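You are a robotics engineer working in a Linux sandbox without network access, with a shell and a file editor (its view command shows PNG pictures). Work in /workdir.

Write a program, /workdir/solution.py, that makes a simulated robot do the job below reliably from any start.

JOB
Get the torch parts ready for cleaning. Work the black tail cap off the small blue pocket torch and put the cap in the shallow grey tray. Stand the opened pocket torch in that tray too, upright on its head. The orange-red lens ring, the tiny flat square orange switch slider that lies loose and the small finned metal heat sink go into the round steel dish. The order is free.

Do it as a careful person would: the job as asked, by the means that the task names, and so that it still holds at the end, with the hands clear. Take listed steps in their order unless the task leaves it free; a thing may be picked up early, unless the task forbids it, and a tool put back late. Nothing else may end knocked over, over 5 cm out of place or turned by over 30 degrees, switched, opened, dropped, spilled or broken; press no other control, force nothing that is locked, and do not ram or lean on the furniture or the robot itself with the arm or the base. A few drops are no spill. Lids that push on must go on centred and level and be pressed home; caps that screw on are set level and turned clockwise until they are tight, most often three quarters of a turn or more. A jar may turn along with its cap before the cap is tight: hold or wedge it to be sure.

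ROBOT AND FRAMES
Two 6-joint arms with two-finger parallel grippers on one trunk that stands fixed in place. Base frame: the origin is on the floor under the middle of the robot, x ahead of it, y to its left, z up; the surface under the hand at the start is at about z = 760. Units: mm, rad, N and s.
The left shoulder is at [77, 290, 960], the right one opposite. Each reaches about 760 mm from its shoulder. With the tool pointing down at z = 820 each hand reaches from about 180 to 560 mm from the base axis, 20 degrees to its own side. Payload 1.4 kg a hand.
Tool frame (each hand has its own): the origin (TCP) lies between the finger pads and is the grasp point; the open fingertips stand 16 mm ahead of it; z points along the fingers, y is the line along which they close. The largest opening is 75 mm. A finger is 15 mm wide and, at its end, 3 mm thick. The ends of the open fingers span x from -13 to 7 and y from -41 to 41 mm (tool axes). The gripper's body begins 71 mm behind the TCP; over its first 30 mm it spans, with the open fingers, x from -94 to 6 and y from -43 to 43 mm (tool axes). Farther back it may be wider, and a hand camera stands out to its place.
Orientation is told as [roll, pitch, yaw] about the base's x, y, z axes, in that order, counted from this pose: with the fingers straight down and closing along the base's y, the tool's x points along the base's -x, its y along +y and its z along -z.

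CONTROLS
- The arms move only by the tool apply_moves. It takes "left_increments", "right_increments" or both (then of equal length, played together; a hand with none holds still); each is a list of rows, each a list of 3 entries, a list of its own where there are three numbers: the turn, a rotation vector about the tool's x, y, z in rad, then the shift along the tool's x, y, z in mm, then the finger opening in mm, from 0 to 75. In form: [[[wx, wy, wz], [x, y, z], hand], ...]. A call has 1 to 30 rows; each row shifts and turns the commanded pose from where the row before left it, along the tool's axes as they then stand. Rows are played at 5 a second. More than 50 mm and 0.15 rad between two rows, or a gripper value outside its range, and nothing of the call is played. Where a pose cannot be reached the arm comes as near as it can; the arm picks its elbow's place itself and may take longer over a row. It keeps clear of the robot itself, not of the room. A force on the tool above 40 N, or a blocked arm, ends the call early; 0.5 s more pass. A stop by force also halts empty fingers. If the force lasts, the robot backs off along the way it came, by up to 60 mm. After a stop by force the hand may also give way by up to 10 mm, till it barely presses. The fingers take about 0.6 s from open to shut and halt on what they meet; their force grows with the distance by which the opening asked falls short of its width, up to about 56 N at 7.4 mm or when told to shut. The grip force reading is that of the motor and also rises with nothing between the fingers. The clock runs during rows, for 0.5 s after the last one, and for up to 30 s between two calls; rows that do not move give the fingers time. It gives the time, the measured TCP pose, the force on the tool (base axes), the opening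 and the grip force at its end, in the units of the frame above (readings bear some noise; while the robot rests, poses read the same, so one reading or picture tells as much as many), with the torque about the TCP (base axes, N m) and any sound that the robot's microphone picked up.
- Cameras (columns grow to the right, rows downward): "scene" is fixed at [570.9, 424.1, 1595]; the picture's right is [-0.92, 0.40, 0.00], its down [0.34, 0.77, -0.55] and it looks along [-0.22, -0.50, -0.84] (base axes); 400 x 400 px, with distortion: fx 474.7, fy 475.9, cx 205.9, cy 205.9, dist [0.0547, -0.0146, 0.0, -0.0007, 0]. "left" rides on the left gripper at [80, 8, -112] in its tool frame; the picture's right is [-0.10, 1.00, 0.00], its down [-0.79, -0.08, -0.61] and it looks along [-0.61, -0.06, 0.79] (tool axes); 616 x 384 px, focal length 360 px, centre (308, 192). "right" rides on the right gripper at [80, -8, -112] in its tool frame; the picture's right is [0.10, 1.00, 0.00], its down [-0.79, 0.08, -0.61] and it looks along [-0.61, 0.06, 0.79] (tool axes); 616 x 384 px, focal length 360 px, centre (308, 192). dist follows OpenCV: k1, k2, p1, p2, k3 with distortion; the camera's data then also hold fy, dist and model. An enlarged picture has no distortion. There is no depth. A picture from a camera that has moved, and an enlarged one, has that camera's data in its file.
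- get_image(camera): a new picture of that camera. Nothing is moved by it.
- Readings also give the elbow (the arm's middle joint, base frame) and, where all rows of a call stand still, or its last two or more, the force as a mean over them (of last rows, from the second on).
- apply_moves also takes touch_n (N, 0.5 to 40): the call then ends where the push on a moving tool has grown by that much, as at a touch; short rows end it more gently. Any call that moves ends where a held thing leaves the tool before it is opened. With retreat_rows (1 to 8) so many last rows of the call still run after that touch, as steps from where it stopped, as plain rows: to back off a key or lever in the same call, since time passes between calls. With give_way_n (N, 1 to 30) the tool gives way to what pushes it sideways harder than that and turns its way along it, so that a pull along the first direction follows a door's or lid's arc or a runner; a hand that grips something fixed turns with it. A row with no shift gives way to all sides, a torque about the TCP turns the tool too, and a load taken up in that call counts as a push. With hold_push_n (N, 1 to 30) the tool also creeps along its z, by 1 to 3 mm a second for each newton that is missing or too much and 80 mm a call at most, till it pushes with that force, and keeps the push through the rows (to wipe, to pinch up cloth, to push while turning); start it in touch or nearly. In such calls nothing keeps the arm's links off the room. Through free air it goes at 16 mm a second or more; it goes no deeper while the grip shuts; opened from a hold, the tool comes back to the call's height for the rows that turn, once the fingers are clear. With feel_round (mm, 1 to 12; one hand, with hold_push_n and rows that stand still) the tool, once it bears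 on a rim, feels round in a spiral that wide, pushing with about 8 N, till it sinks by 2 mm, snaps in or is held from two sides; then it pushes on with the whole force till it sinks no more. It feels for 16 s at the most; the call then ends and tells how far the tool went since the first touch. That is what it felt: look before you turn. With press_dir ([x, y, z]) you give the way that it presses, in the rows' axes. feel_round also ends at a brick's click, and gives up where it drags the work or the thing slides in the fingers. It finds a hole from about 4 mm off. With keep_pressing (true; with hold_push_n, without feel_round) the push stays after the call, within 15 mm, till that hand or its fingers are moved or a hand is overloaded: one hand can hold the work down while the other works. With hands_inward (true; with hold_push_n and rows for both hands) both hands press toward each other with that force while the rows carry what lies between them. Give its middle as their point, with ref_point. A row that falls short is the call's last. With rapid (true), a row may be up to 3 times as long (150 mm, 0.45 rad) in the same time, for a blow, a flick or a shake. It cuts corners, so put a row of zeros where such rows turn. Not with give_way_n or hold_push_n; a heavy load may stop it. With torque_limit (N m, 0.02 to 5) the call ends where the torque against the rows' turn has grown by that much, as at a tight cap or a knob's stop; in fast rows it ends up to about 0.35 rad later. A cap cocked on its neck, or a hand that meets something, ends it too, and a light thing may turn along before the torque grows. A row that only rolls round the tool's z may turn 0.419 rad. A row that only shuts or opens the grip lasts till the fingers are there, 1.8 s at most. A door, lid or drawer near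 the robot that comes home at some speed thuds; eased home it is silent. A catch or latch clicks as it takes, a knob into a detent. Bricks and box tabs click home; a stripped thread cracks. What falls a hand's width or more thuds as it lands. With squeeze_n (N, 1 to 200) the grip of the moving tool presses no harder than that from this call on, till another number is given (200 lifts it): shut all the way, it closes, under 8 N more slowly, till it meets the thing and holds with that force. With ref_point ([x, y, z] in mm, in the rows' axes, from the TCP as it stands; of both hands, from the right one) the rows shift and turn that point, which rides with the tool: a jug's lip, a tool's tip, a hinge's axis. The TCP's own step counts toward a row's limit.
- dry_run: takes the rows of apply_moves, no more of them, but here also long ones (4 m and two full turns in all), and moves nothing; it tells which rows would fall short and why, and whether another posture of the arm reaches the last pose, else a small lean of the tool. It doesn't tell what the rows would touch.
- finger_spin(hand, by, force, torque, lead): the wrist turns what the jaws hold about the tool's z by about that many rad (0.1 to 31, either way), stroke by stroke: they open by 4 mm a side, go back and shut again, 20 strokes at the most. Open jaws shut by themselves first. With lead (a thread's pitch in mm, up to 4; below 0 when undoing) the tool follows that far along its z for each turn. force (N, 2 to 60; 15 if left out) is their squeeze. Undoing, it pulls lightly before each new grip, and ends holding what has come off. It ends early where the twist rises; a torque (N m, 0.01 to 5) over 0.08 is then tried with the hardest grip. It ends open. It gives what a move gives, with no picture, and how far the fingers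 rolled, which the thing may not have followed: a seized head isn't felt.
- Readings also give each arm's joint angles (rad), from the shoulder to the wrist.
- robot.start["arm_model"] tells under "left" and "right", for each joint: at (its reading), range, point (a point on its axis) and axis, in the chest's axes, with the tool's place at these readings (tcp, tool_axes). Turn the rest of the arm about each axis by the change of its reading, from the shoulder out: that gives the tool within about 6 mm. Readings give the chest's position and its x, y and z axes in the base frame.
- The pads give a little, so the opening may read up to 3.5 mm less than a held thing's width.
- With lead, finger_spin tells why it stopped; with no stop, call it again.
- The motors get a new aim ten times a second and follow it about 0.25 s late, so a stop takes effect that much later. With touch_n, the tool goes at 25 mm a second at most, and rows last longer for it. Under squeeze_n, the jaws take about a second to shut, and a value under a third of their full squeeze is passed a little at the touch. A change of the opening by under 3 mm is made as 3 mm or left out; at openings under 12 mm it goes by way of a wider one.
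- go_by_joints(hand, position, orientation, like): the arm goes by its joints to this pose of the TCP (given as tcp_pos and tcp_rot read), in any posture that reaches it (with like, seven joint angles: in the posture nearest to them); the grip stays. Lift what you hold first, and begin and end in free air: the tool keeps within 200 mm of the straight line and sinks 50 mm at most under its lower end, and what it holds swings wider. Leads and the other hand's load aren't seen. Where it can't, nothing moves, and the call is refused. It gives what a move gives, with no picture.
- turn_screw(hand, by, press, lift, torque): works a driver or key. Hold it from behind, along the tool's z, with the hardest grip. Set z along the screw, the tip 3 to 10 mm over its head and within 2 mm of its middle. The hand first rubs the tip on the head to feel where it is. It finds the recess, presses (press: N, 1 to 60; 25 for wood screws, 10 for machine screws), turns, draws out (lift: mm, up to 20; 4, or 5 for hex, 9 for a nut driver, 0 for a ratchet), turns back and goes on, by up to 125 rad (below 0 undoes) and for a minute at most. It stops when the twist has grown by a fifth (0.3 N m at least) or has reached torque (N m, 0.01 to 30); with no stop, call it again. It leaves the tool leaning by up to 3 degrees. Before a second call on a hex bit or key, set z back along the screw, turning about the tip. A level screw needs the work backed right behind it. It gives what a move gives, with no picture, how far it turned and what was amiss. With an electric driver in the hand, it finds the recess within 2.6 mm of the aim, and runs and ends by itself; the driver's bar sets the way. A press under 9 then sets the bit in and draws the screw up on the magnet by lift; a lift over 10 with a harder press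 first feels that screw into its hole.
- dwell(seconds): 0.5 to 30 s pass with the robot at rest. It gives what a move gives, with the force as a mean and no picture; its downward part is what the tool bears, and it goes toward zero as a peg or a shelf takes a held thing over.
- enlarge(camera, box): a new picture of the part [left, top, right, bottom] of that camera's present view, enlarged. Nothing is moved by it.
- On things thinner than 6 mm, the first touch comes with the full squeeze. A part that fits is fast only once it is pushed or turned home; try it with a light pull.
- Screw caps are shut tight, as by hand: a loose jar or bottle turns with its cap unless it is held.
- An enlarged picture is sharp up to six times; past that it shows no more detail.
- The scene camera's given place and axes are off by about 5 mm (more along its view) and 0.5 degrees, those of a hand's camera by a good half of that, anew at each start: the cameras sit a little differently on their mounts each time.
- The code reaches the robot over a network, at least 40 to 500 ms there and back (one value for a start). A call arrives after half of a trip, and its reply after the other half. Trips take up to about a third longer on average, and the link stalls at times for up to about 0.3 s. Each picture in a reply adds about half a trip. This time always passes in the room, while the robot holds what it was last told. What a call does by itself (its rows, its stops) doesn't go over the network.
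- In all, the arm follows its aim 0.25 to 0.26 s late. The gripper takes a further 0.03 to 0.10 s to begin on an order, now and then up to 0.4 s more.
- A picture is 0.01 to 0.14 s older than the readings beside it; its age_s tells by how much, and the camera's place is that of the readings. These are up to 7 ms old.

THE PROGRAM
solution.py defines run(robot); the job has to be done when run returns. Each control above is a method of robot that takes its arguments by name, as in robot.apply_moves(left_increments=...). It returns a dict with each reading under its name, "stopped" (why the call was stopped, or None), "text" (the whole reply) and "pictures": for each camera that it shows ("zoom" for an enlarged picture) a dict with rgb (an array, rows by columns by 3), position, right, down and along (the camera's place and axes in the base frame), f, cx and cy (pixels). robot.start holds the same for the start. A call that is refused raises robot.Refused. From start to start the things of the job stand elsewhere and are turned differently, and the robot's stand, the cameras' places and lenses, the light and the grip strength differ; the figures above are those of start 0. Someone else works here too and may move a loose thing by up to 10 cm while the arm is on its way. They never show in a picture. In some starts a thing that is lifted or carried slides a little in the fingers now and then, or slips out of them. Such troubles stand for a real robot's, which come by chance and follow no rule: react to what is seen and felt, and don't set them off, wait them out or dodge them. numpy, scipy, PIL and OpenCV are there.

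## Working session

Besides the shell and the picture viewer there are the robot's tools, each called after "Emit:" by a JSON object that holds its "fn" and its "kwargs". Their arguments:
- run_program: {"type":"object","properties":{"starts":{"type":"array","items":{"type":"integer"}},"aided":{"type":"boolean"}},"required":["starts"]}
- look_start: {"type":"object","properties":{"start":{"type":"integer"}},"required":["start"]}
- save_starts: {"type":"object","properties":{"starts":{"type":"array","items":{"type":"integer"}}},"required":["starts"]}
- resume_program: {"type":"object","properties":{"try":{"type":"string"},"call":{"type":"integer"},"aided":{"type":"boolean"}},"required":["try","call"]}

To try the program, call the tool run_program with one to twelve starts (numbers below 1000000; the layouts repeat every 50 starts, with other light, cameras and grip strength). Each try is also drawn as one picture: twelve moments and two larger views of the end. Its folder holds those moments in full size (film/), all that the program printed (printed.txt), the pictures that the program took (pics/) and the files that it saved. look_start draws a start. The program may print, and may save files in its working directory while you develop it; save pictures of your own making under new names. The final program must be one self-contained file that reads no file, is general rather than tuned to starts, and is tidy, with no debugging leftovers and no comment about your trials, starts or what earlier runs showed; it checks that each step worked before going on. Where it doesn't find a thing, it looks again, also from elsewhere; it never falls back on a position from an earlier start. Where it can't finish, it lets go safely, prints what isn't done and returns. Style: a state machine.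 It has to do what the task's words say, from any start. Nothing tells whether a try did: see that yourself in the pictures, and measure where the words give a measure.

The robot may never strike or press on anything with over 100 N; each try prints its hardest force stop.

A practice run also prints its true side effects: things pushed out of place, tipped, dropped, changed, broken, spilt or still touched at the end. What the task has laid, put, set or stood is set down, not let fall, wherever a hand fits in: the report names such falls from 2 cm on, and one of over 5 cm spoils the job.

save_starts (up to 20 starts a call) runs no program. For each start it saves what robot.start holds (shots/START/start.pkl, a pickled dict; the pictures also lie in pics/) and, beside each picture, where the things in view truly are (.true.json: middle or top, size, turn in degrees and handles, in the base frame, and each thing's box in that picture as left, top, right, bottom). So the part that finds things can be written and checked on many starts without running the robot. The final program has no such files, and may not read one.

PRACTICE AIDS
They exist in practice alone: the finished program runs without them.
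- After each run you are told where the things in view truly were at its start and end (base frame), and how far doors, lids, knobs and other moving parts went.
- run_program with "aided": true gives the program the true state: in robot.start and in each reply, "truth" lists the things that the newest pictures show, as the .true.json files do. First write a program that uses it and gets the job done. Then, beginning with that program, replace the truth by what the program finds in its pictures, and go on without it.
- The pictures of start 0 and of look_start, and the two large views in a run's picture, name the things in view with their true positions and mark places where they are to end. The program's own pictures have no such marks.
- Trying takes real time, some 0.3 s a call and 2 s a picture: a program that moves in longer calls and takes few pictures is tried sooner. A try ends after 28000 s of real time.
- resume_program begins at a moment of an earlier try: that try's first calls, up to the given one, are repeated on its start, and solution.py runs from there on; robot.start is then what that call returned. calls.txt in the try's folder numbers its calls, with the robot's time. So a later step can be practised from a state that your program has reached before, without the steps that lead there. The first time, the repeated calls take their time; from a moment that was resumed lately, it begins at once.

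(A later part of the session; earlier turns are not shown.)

View /tmp/a.png

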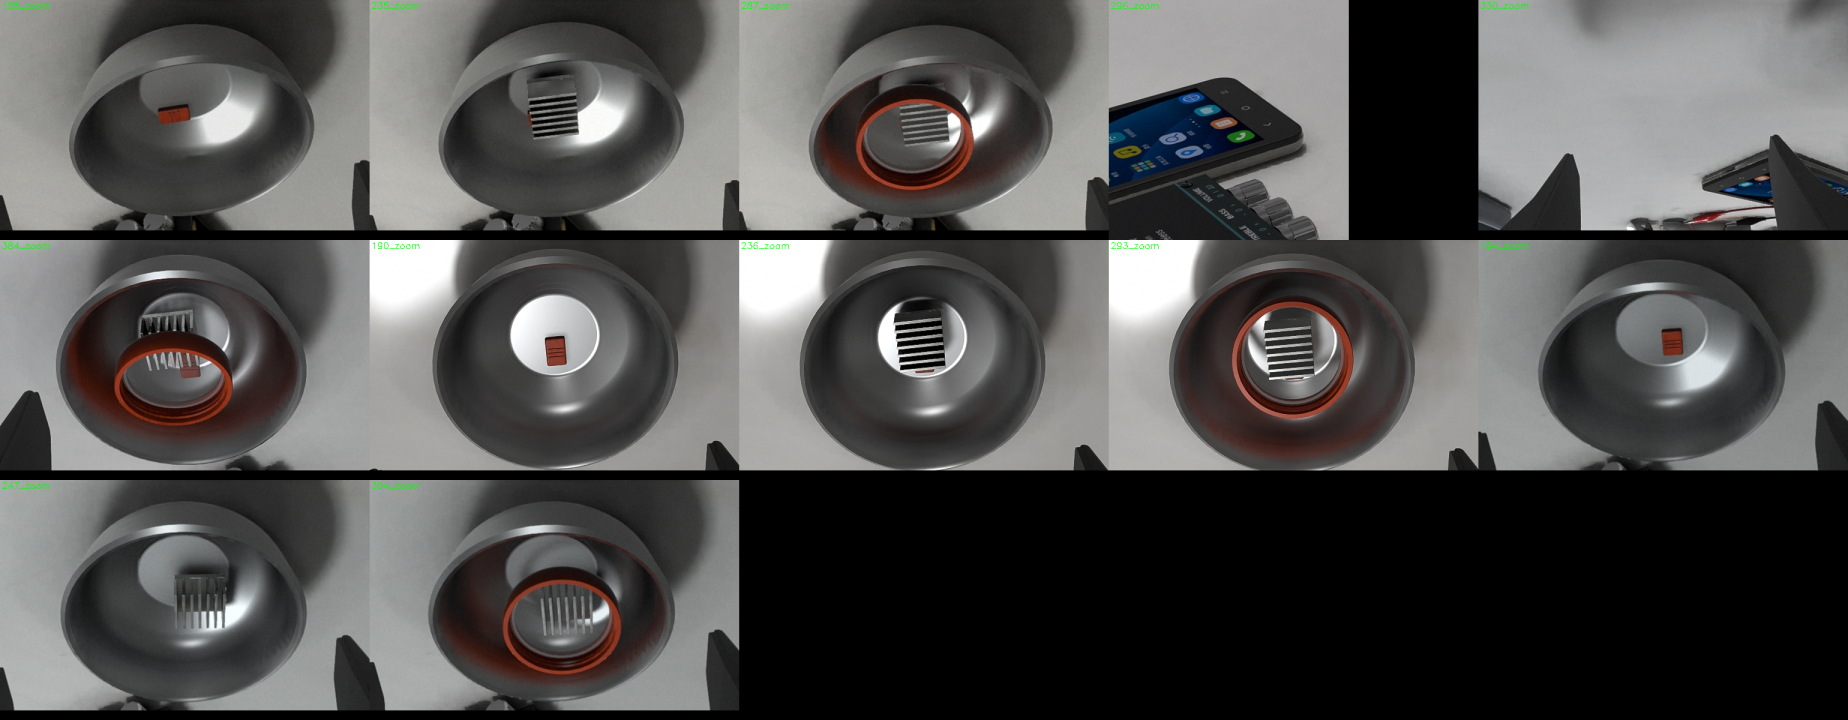

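View /workdir/runs/052_start197/film.png

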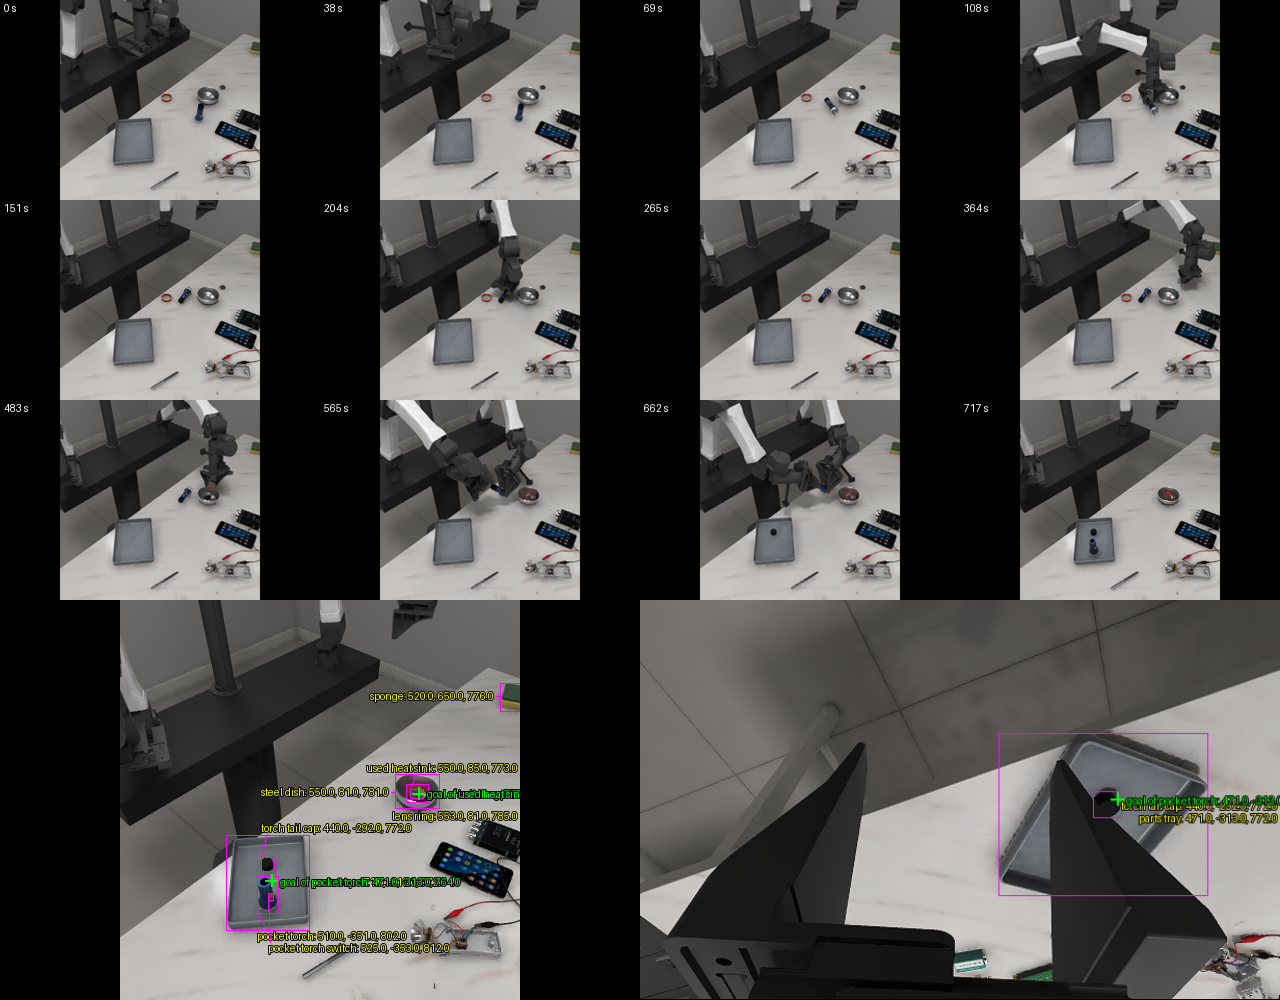

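```bash
cd /workdir/dev; wc -l p*.py; cat p5_job.py
```

```text
  103 p0_head.py
  588 p1_view.py
  291 p2_hand.py
  137 p3_scene.py
  152 p4_plan.py
  584 p5_job.py
    6 path.py
 1861 total
# ---------------------------------------------------------------- the job

NAMES = {CAPPED_TORCH: "the pocket torch", OPEN_TORCH: "the opened pocket torch", CAP: "the tail cap",
         SLIDER: "the switch slider", HEAT_SINK: "the heat sink", RING: "the lens ring",
         DISH: "the steel dish", TRAY: "the tray"}
PARTS = (SLIDER, HEAT_SINK, RING)
GOALS = {CAP: TRAY, CAPPED_TORCH: TRAY, OPEN_TORCH: TRAY, SLIDER: DISH, HEAT_SINK: DISH, RING: DISH}
SQUEEZE = {CAP: 45.0, CAPPED_TORCH: 200.0, OPEN_TORCH: 200.0, SLIDER: 20.0, HEAT_SINK: 30.0, RING: 20.0}
MOST_EFFORT = 12

# Places of the left hand (the right one's are mirrored): out of the fixed camera's way, the same with a load
# and therefore over the table, and to look from (with the tool's azimuth).
PARKING = np.array([[230.0, 400.0, 980.0], [260.0, 190.0, 1000.0]])
WAITING = np.array([[490.0, 420.0, 910.0], [490.0, 170.0, 910.0]])
LOOKOUTS = [([300.0, 130.0, 1000.0], 0), ([300.0, 320.0, 1000.0], 0), ([460.0, 330.0, 950.0], -60),
            ([400.0, 120.0, 930.0], -20)]

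# The torch is opened in the air, tilted, with the left hand on its head and the right hand on its tail.
MEETING, MEETING_AZIMUTH, MEETING_TILT = np.array([500.0, -30.0, 850.0]), deg(60), deg(40)
MEETING_AXIS = -tool_axes(MEETING_AZIMUTH, MEETING_TILT)[:, 2]
HEAD_GRIP_AXES = turn(MEETING_AXIS * deg(30)) @ (tool_axes(MEETING_AZIMUTH, MEETING_TILT)[:, ::-1] * [1, -1, 1])
ASIDE = np.array([0.0, 100.0, 10.0])
STROKE, MOST_STROKES = (deg(90), deg(-45)), 10
TEST_PULLS = [(16.0, 4.5), (14.0, 14.0), (22.0, 24.0)]  # each pull, and how far a free cap has followed by then
IN_HAND = [10, 10, 10, 0.2, 0.2, 0.2]


class Job:
    """A state machine: each state is a method that does one step, checks it and returns the next state.

    A state whose check fails raises Trouble, which leads to the state `recover`.
    """

    def __init__(self, robot):
        self.rig = Rig(robot)
        self.troubles = Trouble, robot.Refused, np.linalg.LinAlgError, cv2.error, ValueError
        self.left, self.right = self.hands = Hand(self.rig, "left"), Hand(self.rig, "right")
        self.overview = Overview(self.rig)
        self.torch = self.thing = CAPPED_TORCH  # the torch as it is now, and the thing that is being dealt with
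        self.hand = self.right                  # the hand that deals with it
        self.seen = {}                          # thing: (form, fit), for those that rest
        self.placed = set()                     # things that were seen in their vessel from close by
        self.effort = Counter()                 # tries and setbacks, by thing
        self.tried = defaultdict(list)          # the ways that were taken, by thing
        self.tail = None                        # the torch in the left hand, as the right hand's camera sees it
        self.strokes = 0                        # how often the cap was gripped and turned
        self.edge = None                        # where the table begins

    def run(self):
        state = self.prepare
        while state:
            try:
                state = state()
            except self.troubles as trouble:
                print(f"{state.__name__}: {trouble}")
                self.effort[self.thing] += 1
                state = self.recover if self.effort[self.thing] < 2 * MOST_EFFORT else self.finish

    # ------------------------------------------------------------ looking

    def prepare(self):
        for hand in self.hands:
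            if not hand.calibrate_camera():
                hand.grip(Hand.OPEN - 25)
                hand.calibrate_camera()
        return self.survey

    def survey(self):
        """Finds what is not in a hand with the fixed camera, a second time with the arms elsewhere if need be."""
        loads, doubts = [hand.load for hand in self.hands], Counter()
        self.seen = {}
        for choice in (0, 1):
            for hand in self.hands:
                self.park(hand, choice)
            view = self.overview.look()
            self.edge = self.edge or table_edge(view)
            for thing in (TRAY, DISH, self.torch, RING, HEAT_SINK, CAP, SLIDER):
                if thing not in loads and not (thing is CAP and self.torch.capped):
                    self.find(thing, self.overview, view, 0.3)
            for thing in self.placed.intersection(self.open_tasks()):
                doubts[thing] += 1
                if doubts[thing] < 2:  # an arm in the way can mislead: both views must show that it has strayed
                    del self.seen[thing]
            if not doubts and all(thing in self.seen or thing in loads for thing in (TRAY, DISH, *self.open_tasks())):
                break
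        return self.choose

    def search(self):
        """Looks with the hands' cameras for the thing in question or its vessel."""
        vessel = GOALS[self.thing]
        sought = self.thing if vessel in self.seen else vessel
        if sought in PARTS and self.tried[sought] and self.look_into_dish(self.left):
            return self.choose
        for hand in (self.left, self.right) if vessel is DISH else (self.right, self.left):
            for place, azimuth in [] if hand.load else LOOKOUTS:
                hand.asked_opening = Hand.OPEN
                hand.fly(place * hand.mirror, tool_axes(deg(azimuth) * hand.mirror[1]))
                view = hand.look()
                if self.find(sought, hand, view, 6.0):
                    self.restate(sought, hand, view)
                    self.park(hand)
                    return self.choose
            self.park(hand)
        self.effort[self.thing] += MOST_EFFORT // 3
        raise Trouble(f"{NAMES[sought]} is not to be seen")

    def find(self, thing, camera, view, height_doubt):
        """Notes where a thing rests, and hides it in the view. Returns whether it was found."""
        hidden_in_dish = thing in PARTS and thing in self.placed
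        found = self.seen.get(thing) or find_thing(camera, view, [thing] if hidden_in_dish else FORMS[thing],
                                                   height_doubt)
        if found is None:
            return False
        cap_is_off = CAP in self.placed or any(hand.load is CAP for hand in self.hands)
        if thing is self.torch and camera is self.overview and self.strokes and not cap_is_off:
            index, pose = FORMS[thing].index(found[0]), found[1].carrying(found[0].posture)
            self.seen.pop(thing, None)
            thing = self.torch = CAPPED_TORCH if cap_darkness(view, pose) > 0.62 else OPEN_TORCH
            found = FORMS[thing][index], found[1]
        self.seen[thing] = found
        if not isinstance(thing, Vessel):
            view.hide(*found)
        return True

    def restate(self, thing, hand, view):
        """Puts what a hand's camera found on the table top. No two cameras agree, so a vessel by it is the mark."""
        (form, fit), height, shift = self.seen[thing], TABLE, np.zeros(3)
        for vessel, known in self.others(thing):
            if isinstance(vessel, Vessel) and flat_distance(fit.p, known.p) < vessel.radius + 70:
                mark = self.glimpse(hand, vessel, known, 45) or known
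                height, shift = mark.p[2], known.p - mark.p
        self.seen[thing] = form, Fit(view.at_height(view.project(fit.p), height) + shift, turn(UP * fit.yaw))

    def look_into_dish(self, hand):
        """Checks from above whether the part in question lies in the dish."""
        dish = self.where(DISH)
        hand.asked_opening = Hand.OPEN
        hand.fly(*viewing_pose(hand, dish.p, hand.azimuth(dish.p), 25))
        dish = self.sight(hand, DISH, dish, 45)
        if shows_in_dish(hand.look(dish.p + DISH.middle, DISH.radius), self.thing, dish):
            self.placed.add(self.thing)
        return self.thing in self.placed

    @staticmethod
    def glimpse(hand, form, guess, within, height_doubt=6.0):
        """A resting thing as the hand's camera sees it, or None."""
        view = hand.look(guess.place(form.middle), max(form.radius, form.top / 2) + within + 10)
        if hand.load:
            view.hide(hand.load, hand.carried)
        fit = locate(view, form, guess, within, height_doubt, known=True)
        return fit if fit and flat_distance(fit.p, guess.p) < 1.5 * within + 5 else None

    def sight(self, hand, form, guess, within):
        fit = self.glimpse(hand, form, guess, within)
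        if fit is None:
            raise Trouble(f"{NAMES[form.thing]} is not where it was")
        return fit

    def check_vessels(self, spot):
        """Makes sure with the fixed camera that no vessel near a spot has been moved since the way was chosen."""
        for vessel, before in self.seen.values():
            if isinstance(vessel, Vessel) and flat_distance(before.p, spot) < vessel.radius + 150:
                now = locate(self.overview.look(before.p, vessel.radius + 110), vessel, before, 105, 0.3)
                if now and flat_distance(now.p, before.p) > 20:
                    raise Trouble(f"{NAMES[vessel]} has been moved")

    def sight_held(self, hand, guess):
        """The torch in either hand as this hand's camera sees it."""
        for radius in (90, 200):
            view = hand.look(guess.place(self.torch.middle), radius)
            fit = (find_coloured(view, self.torch, guess, IN_HAND, 45, on_table=False)
                   or find_by_edges(view, self.torch, guess, IN_HAND))
            if fit:
                return fit
        raise Trouble(f"{NAMES[self.torch]} is not to be seen in the hand")

    # ------------------------------------------------------------ deciding

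    def where(self, thing):
        if thing not in self.seen:
            raise Trouble(f"{NAMES[thing]} is not to be seen")
        return self.seen[thing][1]

    def others(self, *but):
        return [found for thing, found in self.seen.items() if thing not in but]

    def pick_way(self, ways, obstacles):
        """The best of the ways, or None. One that is like an earlier try with this thing costs more."""
        for way in ways:
            way.cost += 30 * sum(way.is_like(earlier) for earlier in self.tried[self.thing] if earlier)
        self.tried[self.thing].append(best_way(ways, obstacles))
        return self.tried[self.thing][-1]

    def is_done(self, thing):
        if thing not in self.seen or GOALS[thing] not in self.seen:
            return thing in self.placed
        (form, fit), vessel = self.seen[thing], GOALS[thing]
        return vessel.holds(self.where(vessel).local(fit.p)) > 6 and (form is OPEN_TORCH or thing is not self.torch)

    def open_tasks(self):
        things = (CAPPED_TORCH, *PARTS) if self.torch.capped else (CAP, OPEN_TORCH, *PARTS)
        return [thing for thing in things if not self.is_done(thing)]

    def choose(self):
        """Goes on with what a hand holds, or else turns to the next thing."""
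        for self.hand in (self.right, self.left):
            if self.hand.load:
                self.thing = self.hand.load
                return self.next_with_load()
        tasks = [thing for thing in self.open_tasks() if self.effort[thing] < MOST_EFFORT]
        if not tasks:
            return self.finish
        self.thing = min(tasks, key=lambda thing: self.effort[thing] // 4)
        return self.take if self.thing in self.seen and GOALS[self.thing] in self.seen else self.search

    def next_with_load(self):
        hand = self.hand
        if self.effort[self.thing] >= 1.5 * MOST_EFFORT:
            return self.lay_aside
        if GOALS[self.thing] not in self.seen:
            return self.search
        if self.thing is not self.torch:
            return self.put
        if hand is self.left and np.linalg.norm(hand.held.p - HEAD_PAD) < 25 and hand.held.axis[0] < -0.8:
            return self.face_cap if self.torch.capped else self.take_barrel
        if hand is self.right and hand.held.axis[2] < -0.5 and hand.held.axis[0] < 0.3 and hand.load_lean < FLAT_LEAN:
            return self.hand_over if self.torch.capped else self.put
        return self.lay_aside

    # ------------------------------------------------------------ taking

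    def take(self):
        """Picks up the thing in question from where it rests."""
        self.effort[self.thing] += 1
        form, fit = self.seen[self.thing]
        hands = self.hands if self.thing in PARTS else self.hands[::-1]
        way = self.pick_way(ways_to_take(hands, form, fit), self.others(self.thing))
        if way is None:
            raise Trouble(f"{NAMES[self.thing]} is out of reach")
        self.hand = hand = way.hand
        self.park(self.other(hand))
        hand.asked_opening = way.opening
        p, R = way.pose()
        hand.fly(drawn_back(p, R, max(CRUISE, p[2] + 70)), tool_axes(way.azimuth, min(way.lean, FLAT_LEAN)))
        fit = (self.reach_for_tail if isinstance(form, Torch) else self.reach_down)(way, form, fit)
        self.placed.discard(self.thing)
        if isinstance(form, Tipped):
            hand.shut_gently()
        hand.grasp(self.thing, fit.carrying(form.posture), way.grip.width, SQUEEZE[self.thing], way.lean)
        del self.seen[self.thing]
        p, R = hand.pose
        hand.move(p + UP * 40 - R[:, 2] * (0 if hand.reaches(p + UP * 40, R, 30) else 25), R)
        hand.check_load()
        return self.choose

    def reach_for_tail(self, way, torch, fit):
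        """Brings the open fingers round the standing torch's upper end, looking on the way."""
        hand = way.hand
        for step, back in enumerate((35, 0, 0, 0, 0)):
            fit = self.sight(hand, torch, fit, 20 if step else 50)
            if step > 1 and np.linalg.norm(fit.place(way.grip.anchor) - hand.p - hand.R @ TAIL_PAD) < 3:
                break
            R = swing(UP, fit.axis) @ way.pose()[1]
            hand.move(fit.p - R @ way.point - R[:, 2] * back, R, 5.0 if back else 2.0)
        return fit

    def reach_down(self, way, form, fit):
        """Stands the open fingers on the table beside a low thing. Returns how it will lie between them."""
        hand, grip = way.hand, way.grip

        def aim():
            way.spot = fit.place(grip.anchor)
            if not form.round:
                way.azimuth += wrapped(fit.yaw + grip.twist - way.azimuth, np.pi)
            return way.pose()

        fit = self.sight(hand, form, fit, 50)
        for height in (DISH.top + 22, form.top + 25):
            p, R = aim()
            hand.move(drawn_back(p, R, p[2] + height), R)
            self.check_vessels(fit.p)
            fit = self.sight(hand, form, fit, 20)
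        for tries_left in (3, 2, 1, 0):
            p, R = aim()
            hand.move(p + UP * 12, R, 2.5)
            if not hand.touch_down(12):
                raise Trouble("the table was not felt")
            table = (hand.p + hand.R @ TOE)[2]
            fit = Fit(np.r_[fit.p[:2], table], fit.R)
            if form.channel != "any" or way.lean < deg(38):  # seen flatter, bare edges merge with what lies behind
                fit = self.glimpse(hand, form, fit, 15, 0.5 if form.radius < 20 else 6.0) or fit
            miss, ahead = (aim()[0] - hand.p) * [1, 1, 0], level(way.azimuth)
            tolerance = min(3.5, np.ptp(fit.place(form.hull) @ ahead) / 4)
            if not tries_left or (abs(miss @ ahead) < tolerance and np.linalg.norm(miss) < 5):
                break
            hand.move(hand.p + UP * 14, hand.R, 6.0)
        R = turn(-UP * grip.skew) @ fit.R
        return Fit(fit.place(grip.anchor) - R @ grip.anchor, R)

    # ------------------------------------------------------------ opening the torch

    def hand_over(self):
        """The left hand takes the torch, by its head, from the right one."""
        giver, taker = self.right, self.left
        self.present(giver, tool_axes(MEETING_AZIMUTH, MEETING_TILT + giver.load_lean))
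        giver.note_load(self.sight_held(giver, giver.carried))
        torch, R = giver.carried, HEAD_GRIP_AXES
        taker.asked_opening = Hand.OPEN
        taker.fly(torch.place(UP * HEAD_GRIP) - R @ HEAD_PAD - R[:, 2] * 75, R)
        torch = self.close_in(taker, torch, HEAD_GRIP, HEAD_PAD, lambda fit: swing(R[:, 0], -fit.axis) @ R, (40, 0))
        taker.grasp(self.torch, torch, 35, SQUEEZE[self.torch], 0.0)
        giver.release(Hand.OPEN)
        giver.move(giver.p - giver.R[:, 2] * 65, giver.R)
        taker.check_load()
        return self.choose

    @staticmethod
    def present(hand, R):
        """Holds the torch at the meeting place, with the tool turned about like this."""
        R = swing(R @ hand.held.axis, MEETING_AXIS) @ R
        p = MEETING - R @ hand.held.p
        if np.linalg.norm(hand.p - p) > 35 or np.linalg.norm(turn_vector(hand.R.T @ R)) > 0.3:
            hand.fly(p, R)
        hand.check_load()

    def face_torch(self, lean):
        """Brings the right hand before the tail of the torch in the left hand. Returns the tool's axes there."""
        self.right.rise()
        self.present(self.left, HEAD_GRIP_AXES)
        self.tail, R = self.left.carried, tool_axes(MEETING_AZIMUTH, MEETING_TILT + lean)
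        self.right.asked_opening = 60.0
        self.right.fly(self.tail.place(UP * (self.torch.top - 8)) - R @ TAIL_PAD - R[:, 2] * 65, R)
        return R

    def close_in(self, hand, torch, height, pad, axes, distances):
        """Brings the tool's pad point to a height on the axis of the torch in the other hand, looking on the way."""
        for step in range(len(distances) + 3):
            torch = self.sight_held(hand, torch)
            target, R = torch.place(UP * height), axes(torch)
            if step >= len(distances) and np.linalg.norm(target - hand.p - hand.R @ pad) < 2.7:
                break
            back = distances[min(step, len(distances) - 1)]
            hand.move(target - R @ pad - R[:, 2] * back, R, 5.0 if back else 1.8)
        return torch

    @staticmethod
    def twist_pose(torch, roll, back=0.0):
        """The right tool on the torch's axis with its fingertips round the cap."""
        R = swing(MEETING_AXIS, torch.axis) @ tool_axes(MEETING_AZIMUTH, MEETING_TILT, roll)
        return torch.place(UP * (TWIST_GRIP + back)) - R @ TWIST_PAD, R

    def roll_round(self, start, end):
        rolls = np.linspace(start, end, int(abs(end - start) / 0.13) + 2)[1:]
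        self.right.run([self.twist_pose(self.tail, roll) for roll in rolls])

    def face_cap(self):
        self.face_torch(deg(30))
        self.tail = self.sight_held(self.right, self.tail)
        self.right.travel(*self.twist_pose(self.tail, STROKE[0], 30))
        self.tail = self.sight_held(self.right, self.tail)
        self.right.move(*self.twist_pose(self.tail, STROKE[0], 15), 5.0)
        return self.twist_cap

    def twist_cap(self):
        """Grips the cap and turns it anticlockwise by one stroke."""
        hand = self.right
        self.left.check_load()
        self.tail = self.close_in(hand, self.tail, TWIST_GRIP, TWIST_PAD,
                                  lambda fit: self.twist_pose(fit, STROKE[0])[1], (0,))
        hand.grasp(CAP, self.tail.carrying(Fit(UP * Torch.BARREL_END)), 24.7, SQUEEZE[CAP], deg(10))
        self.strokes += 1
        self.roll_round(*STROKE)
        return self.pull_cap

    def pull_cap(self):
        """Tries with a light pull whether the cap is off, and else lets go of it for another stroke."""
        hand, axis = self.right, self.tail.axis
        apart, pulled = (hand.p - self.left.p) @ axis, 0.0
        for distance, least_gap in TEST_PULLS:
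            hand.move(hand.p + axis * distance, hand.R)
            pulled += distance
            hand.check_load()
            self.left.check_load()
            if (hand.p - self.left.p) @ axis - apart < least_gap:
                break
        else:
            self.torch = self.left.load = OPEN_TORCH
            self.sight_held(hand, self.tail)
            return self.choose
        hand.move(hand.p - axis * pulled, hand.R)
        hand.release(60.0)
        if self.strokes % MOST_STROKES == 0:
            raise Trouble("the cap does not come off")
        self.roll_round(*STROKE[::-1])
        return self.twist_cap

    def take_barrel(self):
        """The right hand takes the opened torch from the left one, at a lean with which it can stand it in the tray."""
        hand, giver = self.right, self.left
        way = best_way([Way(hand, spot, hand.azimuth(spot) + deg(side), deg(lean),
                            tail_grip_point(BARREL_GRIP, deg(lean)), 60, cost + abs(lean - 28) + abs(side) / 3)
                        for (spot, cost), lean, side in product(self.tray_spots(), range(25, 46, 5), (-30, 0, 30))],
                       self.others())
        if way is None:
            raise Trouble("the tray is out of reach")
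        R = self.face_torch(way.lean)
        torch = self.close_in(hand, self.tail, BARREL_GRIP, TAIL_PAD,
                              lambda fit: swing(MEETING_AXIS, fit.axis) @ R, (30, 0))
        hand.grasp(self.torch, torch, 24, SQUEEZE[self.torch], way.lean)
        giver.release(Hand.OPEN)
        giver.move(giver.p - giver.R[:, 2] * 75, giver.R)
        self.park(giver)
        hand.check_load()
        return self.choose

    # ------------------------------------------------------------ setting down

    def tray_spots(self):
        """Free spots on the tray's floor, with their costs: best toward its ends."""
        tray = self.where(TRAY)
        spots = [(tray.place([x, y, TRAY.floor]), 0.1 * (45 - abs(x) + abs(y)))
                 for x in (-45, -20, 0, 20, 45) for y in (-20, 0, 20)]
        return [(spot, cost + sum(max(65 - flat_distance(spot, fit.p), 0) for _, fit in self.others(TRAY)))
                for spot, cost in spots]

    def way_into_vessel(self):
        hand, thing = self.hand, self.thing
        if thing is self.torch:
            lean = np.degrees(hand.load_lean)
            return self.pick_way(ways_to_put(hand, self.tray_spots(), [lean], lean, 36), self.others())
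        if thing is CAP:
            return self.pick_way(ways_to_put(hand, self.tray_spots(), range(10, 46, 5), 10, 20), self.others())
        floor = self.where(DISH).p + UP * (DISH.floor + 1)
        best = {SLIDER: 8, HEAT_SINK: -8, RING: 4}[thing]
        spots = [(floor + level(hand.azimuth(floor)) * ahead, abs(ahead - best)) for ahead in range(-8, 9, 4)]
        return self.pick_way(ways_to_put(hand, spots, range(15, 51, 5), 20, 9), self.others(*PARTS))

    def put(self):
        """Sets the load down in its vessel and looks whether it is there."""
        hand, thing, vessel = self.hand, self.thing, GOALS[self.thing]
        way = self.way_into_vessel()
        if way is None:
            self.effort[thing] += 2
            return self.hand_over if thing is self.torch else self.lay_aside
        if hand is self.right and self.left.load and flat_distance(self.left.p, MEETING) < 60:
            self.left.move(self.left.p + ASIDE, self.left.R)
        spot = self.where(vessel).local(way.spot)
        fit = self.hover_over(way, vessel, spot)
        load = self.set_down(way, fit.place(spot), vessel.top + 20)
        masked_by_ring = thing is SLIDER and RING in self.placed
        if vessel is TRAY:
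            self.sight(hand, thing, load, 25)
            self.seen[thing] = thing, Fit(way.spot)
        elif not self.look_into_dish(hand) and not masked_by_ring:
            raise Trouble(f"{NAMES[thing]} is not to be seen in the dish")
        self.placed.add(thing)
        return self.choose if self.other(hand).load else self.survey

    def hover_over(self, way, vessel, spot):
        """Brings the load over a spot of its vessel, which is looked at from afar and from close by."""
        hand, fit = way.hand, self.where(vessel)
        hand.fly(*viewing_pose(hand, fit.p, way.azimuth, 55 if vessel is TRAY else 0))
        hand.check_load()
        far = self.glimpse(hand, vessel, fit, 50)
        hand.travel(*self.resting_pose(way, (far or fit).place(spot) + UP * (vessel.top + (20 if far else 32))), 8.0)
        near = self.glimpse(hand, vessel, far or fit, 25 if far else 45)
        fit = (near or far) if vessel is DISH else (far or near)
        if fit is None or (near is None and self.effort[self.thing] < 3):
            raise Trouble(f"{NAMES[vessel]} is not where it was")
        self.check_vessels(fit.p)
        if flat_distance(hand.carried.place(hand.load.middle), fit.place(spot)) > 12:
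            hand.move(*self.resting_pose(way, fit.place(spot) + UP * (vessel.top + 20)))
        return fit

    def resting_pose(self, way, spot):
        """The tool's pose at which its load rests on the spot. A torch that is to stand is set truly upright."""
        hand, R = way.hand, way.pose()[1]
        if hand.load is self.torch and (R @ hand.held.axis)[2] > 0.7:
            hand.note_load(self.sight_held(hand, hand.carried))
            R = swing(R @ hand.held.axis, UP) @ R
        return spot - R @ hand.resting_point(R), R

    def set_down(self, way, spot, lift):
        """Lowers the load until it rests, lets go and lifts the hand. Returns where the load was left."""
        hand = way.hand
        p, R = self.resting_pose(way, spot)
        hand.move(p + UP * 22, R, 4.0)
        if not hand.touch_down(22):
            raise Trouble(f"nothing was felt under {NAMES[hand.load]}")
        hand.check_load()
        left_at = hand.p + hand.R @ hand.resting_point(hand.R)
        hand.release(way.opening)
        hand.move(hand.p + UP * lift, R)
        return Fit(left_at)

    def way_aside(self):
        """A way to a free spot that both hands reach. A lying torch is laid with its head toward the left arm."""
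        hand = self.hand
        spots = [np.array([x, y, TABLE]) for x in range(420, 541, 30) for y in range(-210, 211, 30)]
        spots = [(spot, max(flat_distance(spot, h.chain.base) for h in self.hands) / 5
                  + max(self.edge + 90 - spot[0], 0)) for spot in spots
                 if all(flat_distance(spot, fit.p) > form.radius + 15 for form, fit in self.others())]
        lean = np.degrees(hand.load_lean)
        ways = ways_to_put(hand, spots, [lean], lean, 25, range(-90, 91, 30))
        for way in ways if hand.load is self.torch else ():
            torch = Fit(*way.pose()).carrying(hand.held)
            if torch.axis[2] < 0.7:
                way.cost += 60 * max(angle_between(torch.axis, level(self.left.azimuth(torch.p))) - deg(40), 0) ** 2
                way.cost += 2 * max(flat_distance(torch.p, self.left.chain.base) - 450, 0)
        return best_way(ways, self.others())

    def lay_aside(self):
        """Sets the load down on the table, to be taken anew."""
        hand, way = self.hand, self.way_aside()
        if way is None:
            raise Trouble(f"there is no room for {NAMES[self.thing]}")
        self.park(self.other(hand))
        hand.fly(*self.resting_pose(way, way.spot + UP * 70))
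        self.set_down(way, way.spot, 50)
        return self.survey

    # ------------------------------------------------------------ setbacks and the end

    def other(self, hand):
        return self.left if hand is self.right else self.right

    @staticmethod
    def park(hand, choice=0):
        place = (WAITING if hand.load else PARKING)[choice] * hand.mirror
        if np.linalg.norm(hand.p - place) > 25:
            hand.fly(place, tool_axes(hand.azimuth(place), max(hand.load_lean, deg(15)) if hand.load else 0.0))

    def recover(self):
        """Works out what the hands still hold, and draws the empty ones back."""
        on_cap = self.right.load is CAP and self.torch.capped
        for hand in self.hands:
            if not hand.holds():
                hand.load = None
        if on_cap and self.left.load and self.right.load:
            return self.pull_cap if self.effort[self.thing] < MOST_EFFORT else self.finish
        if on_cap and self.right.load:
            self.sort_out_cap()
        elif on_cap and self.left.load:
            self.torch = self.left.load = OPEN_TORCH
        if self.left.load is self.right.load:
            self.right.load = None
        for hand in self.hands:
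            if not hand.load and np.linalg.norm(hand.p - PARKING[0] * hand.mirror) > 25:
                hand.release(hand.opening + 20)
                hand.move(hand.p - hand.R[:, 2] * 50, hand.R)
        return self.survey

    def sort_out_cap(self):
        """The left hand has lost the torch while the right one had the cap: sees whether the torch hangs on it."""
        hand = self.right
        try:
            hand.note_load(self.sight_held(hand, hand.carried.carrying(Fit(-UP * Torch.BARREL_END))))
            hand.load, hand.load_lean = CAPPED_TORCH, 0.0
        except Trouble:
            self.torch = OPEN_TORCH

    def finish(self):
        """Lets go of whatever is still held, clears the hands away and tells what is not done."""
        if self.left.load and self.right.load is CAP and self.torch.capped:
            self.right.load = None
        for hand in (self.right, self.left):
            try:
                if hand.holds():
                    self.park(hand, 1)
                    hand.touch_down(hand.carried.place(hand.load.hull)[:, 2].min() - TABLE)
                hand.release(Hand.OPEN)
                self.park(hand)
            except self.troubles as trouble:
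                print(f"finish: {trouble}")
        for thing in self.open_tasks():
            if thing is CAPPED_TORCH:
                print("not done: the pocket torch is not opened, and it and its cap are not in the tray")
            else:
                print(f"not done: {NAMES[thing]} is not in {NAMES[GOALS[thing]]}, or was not seen there")
        return None


def run(robot):
    Job(robot).run()
```

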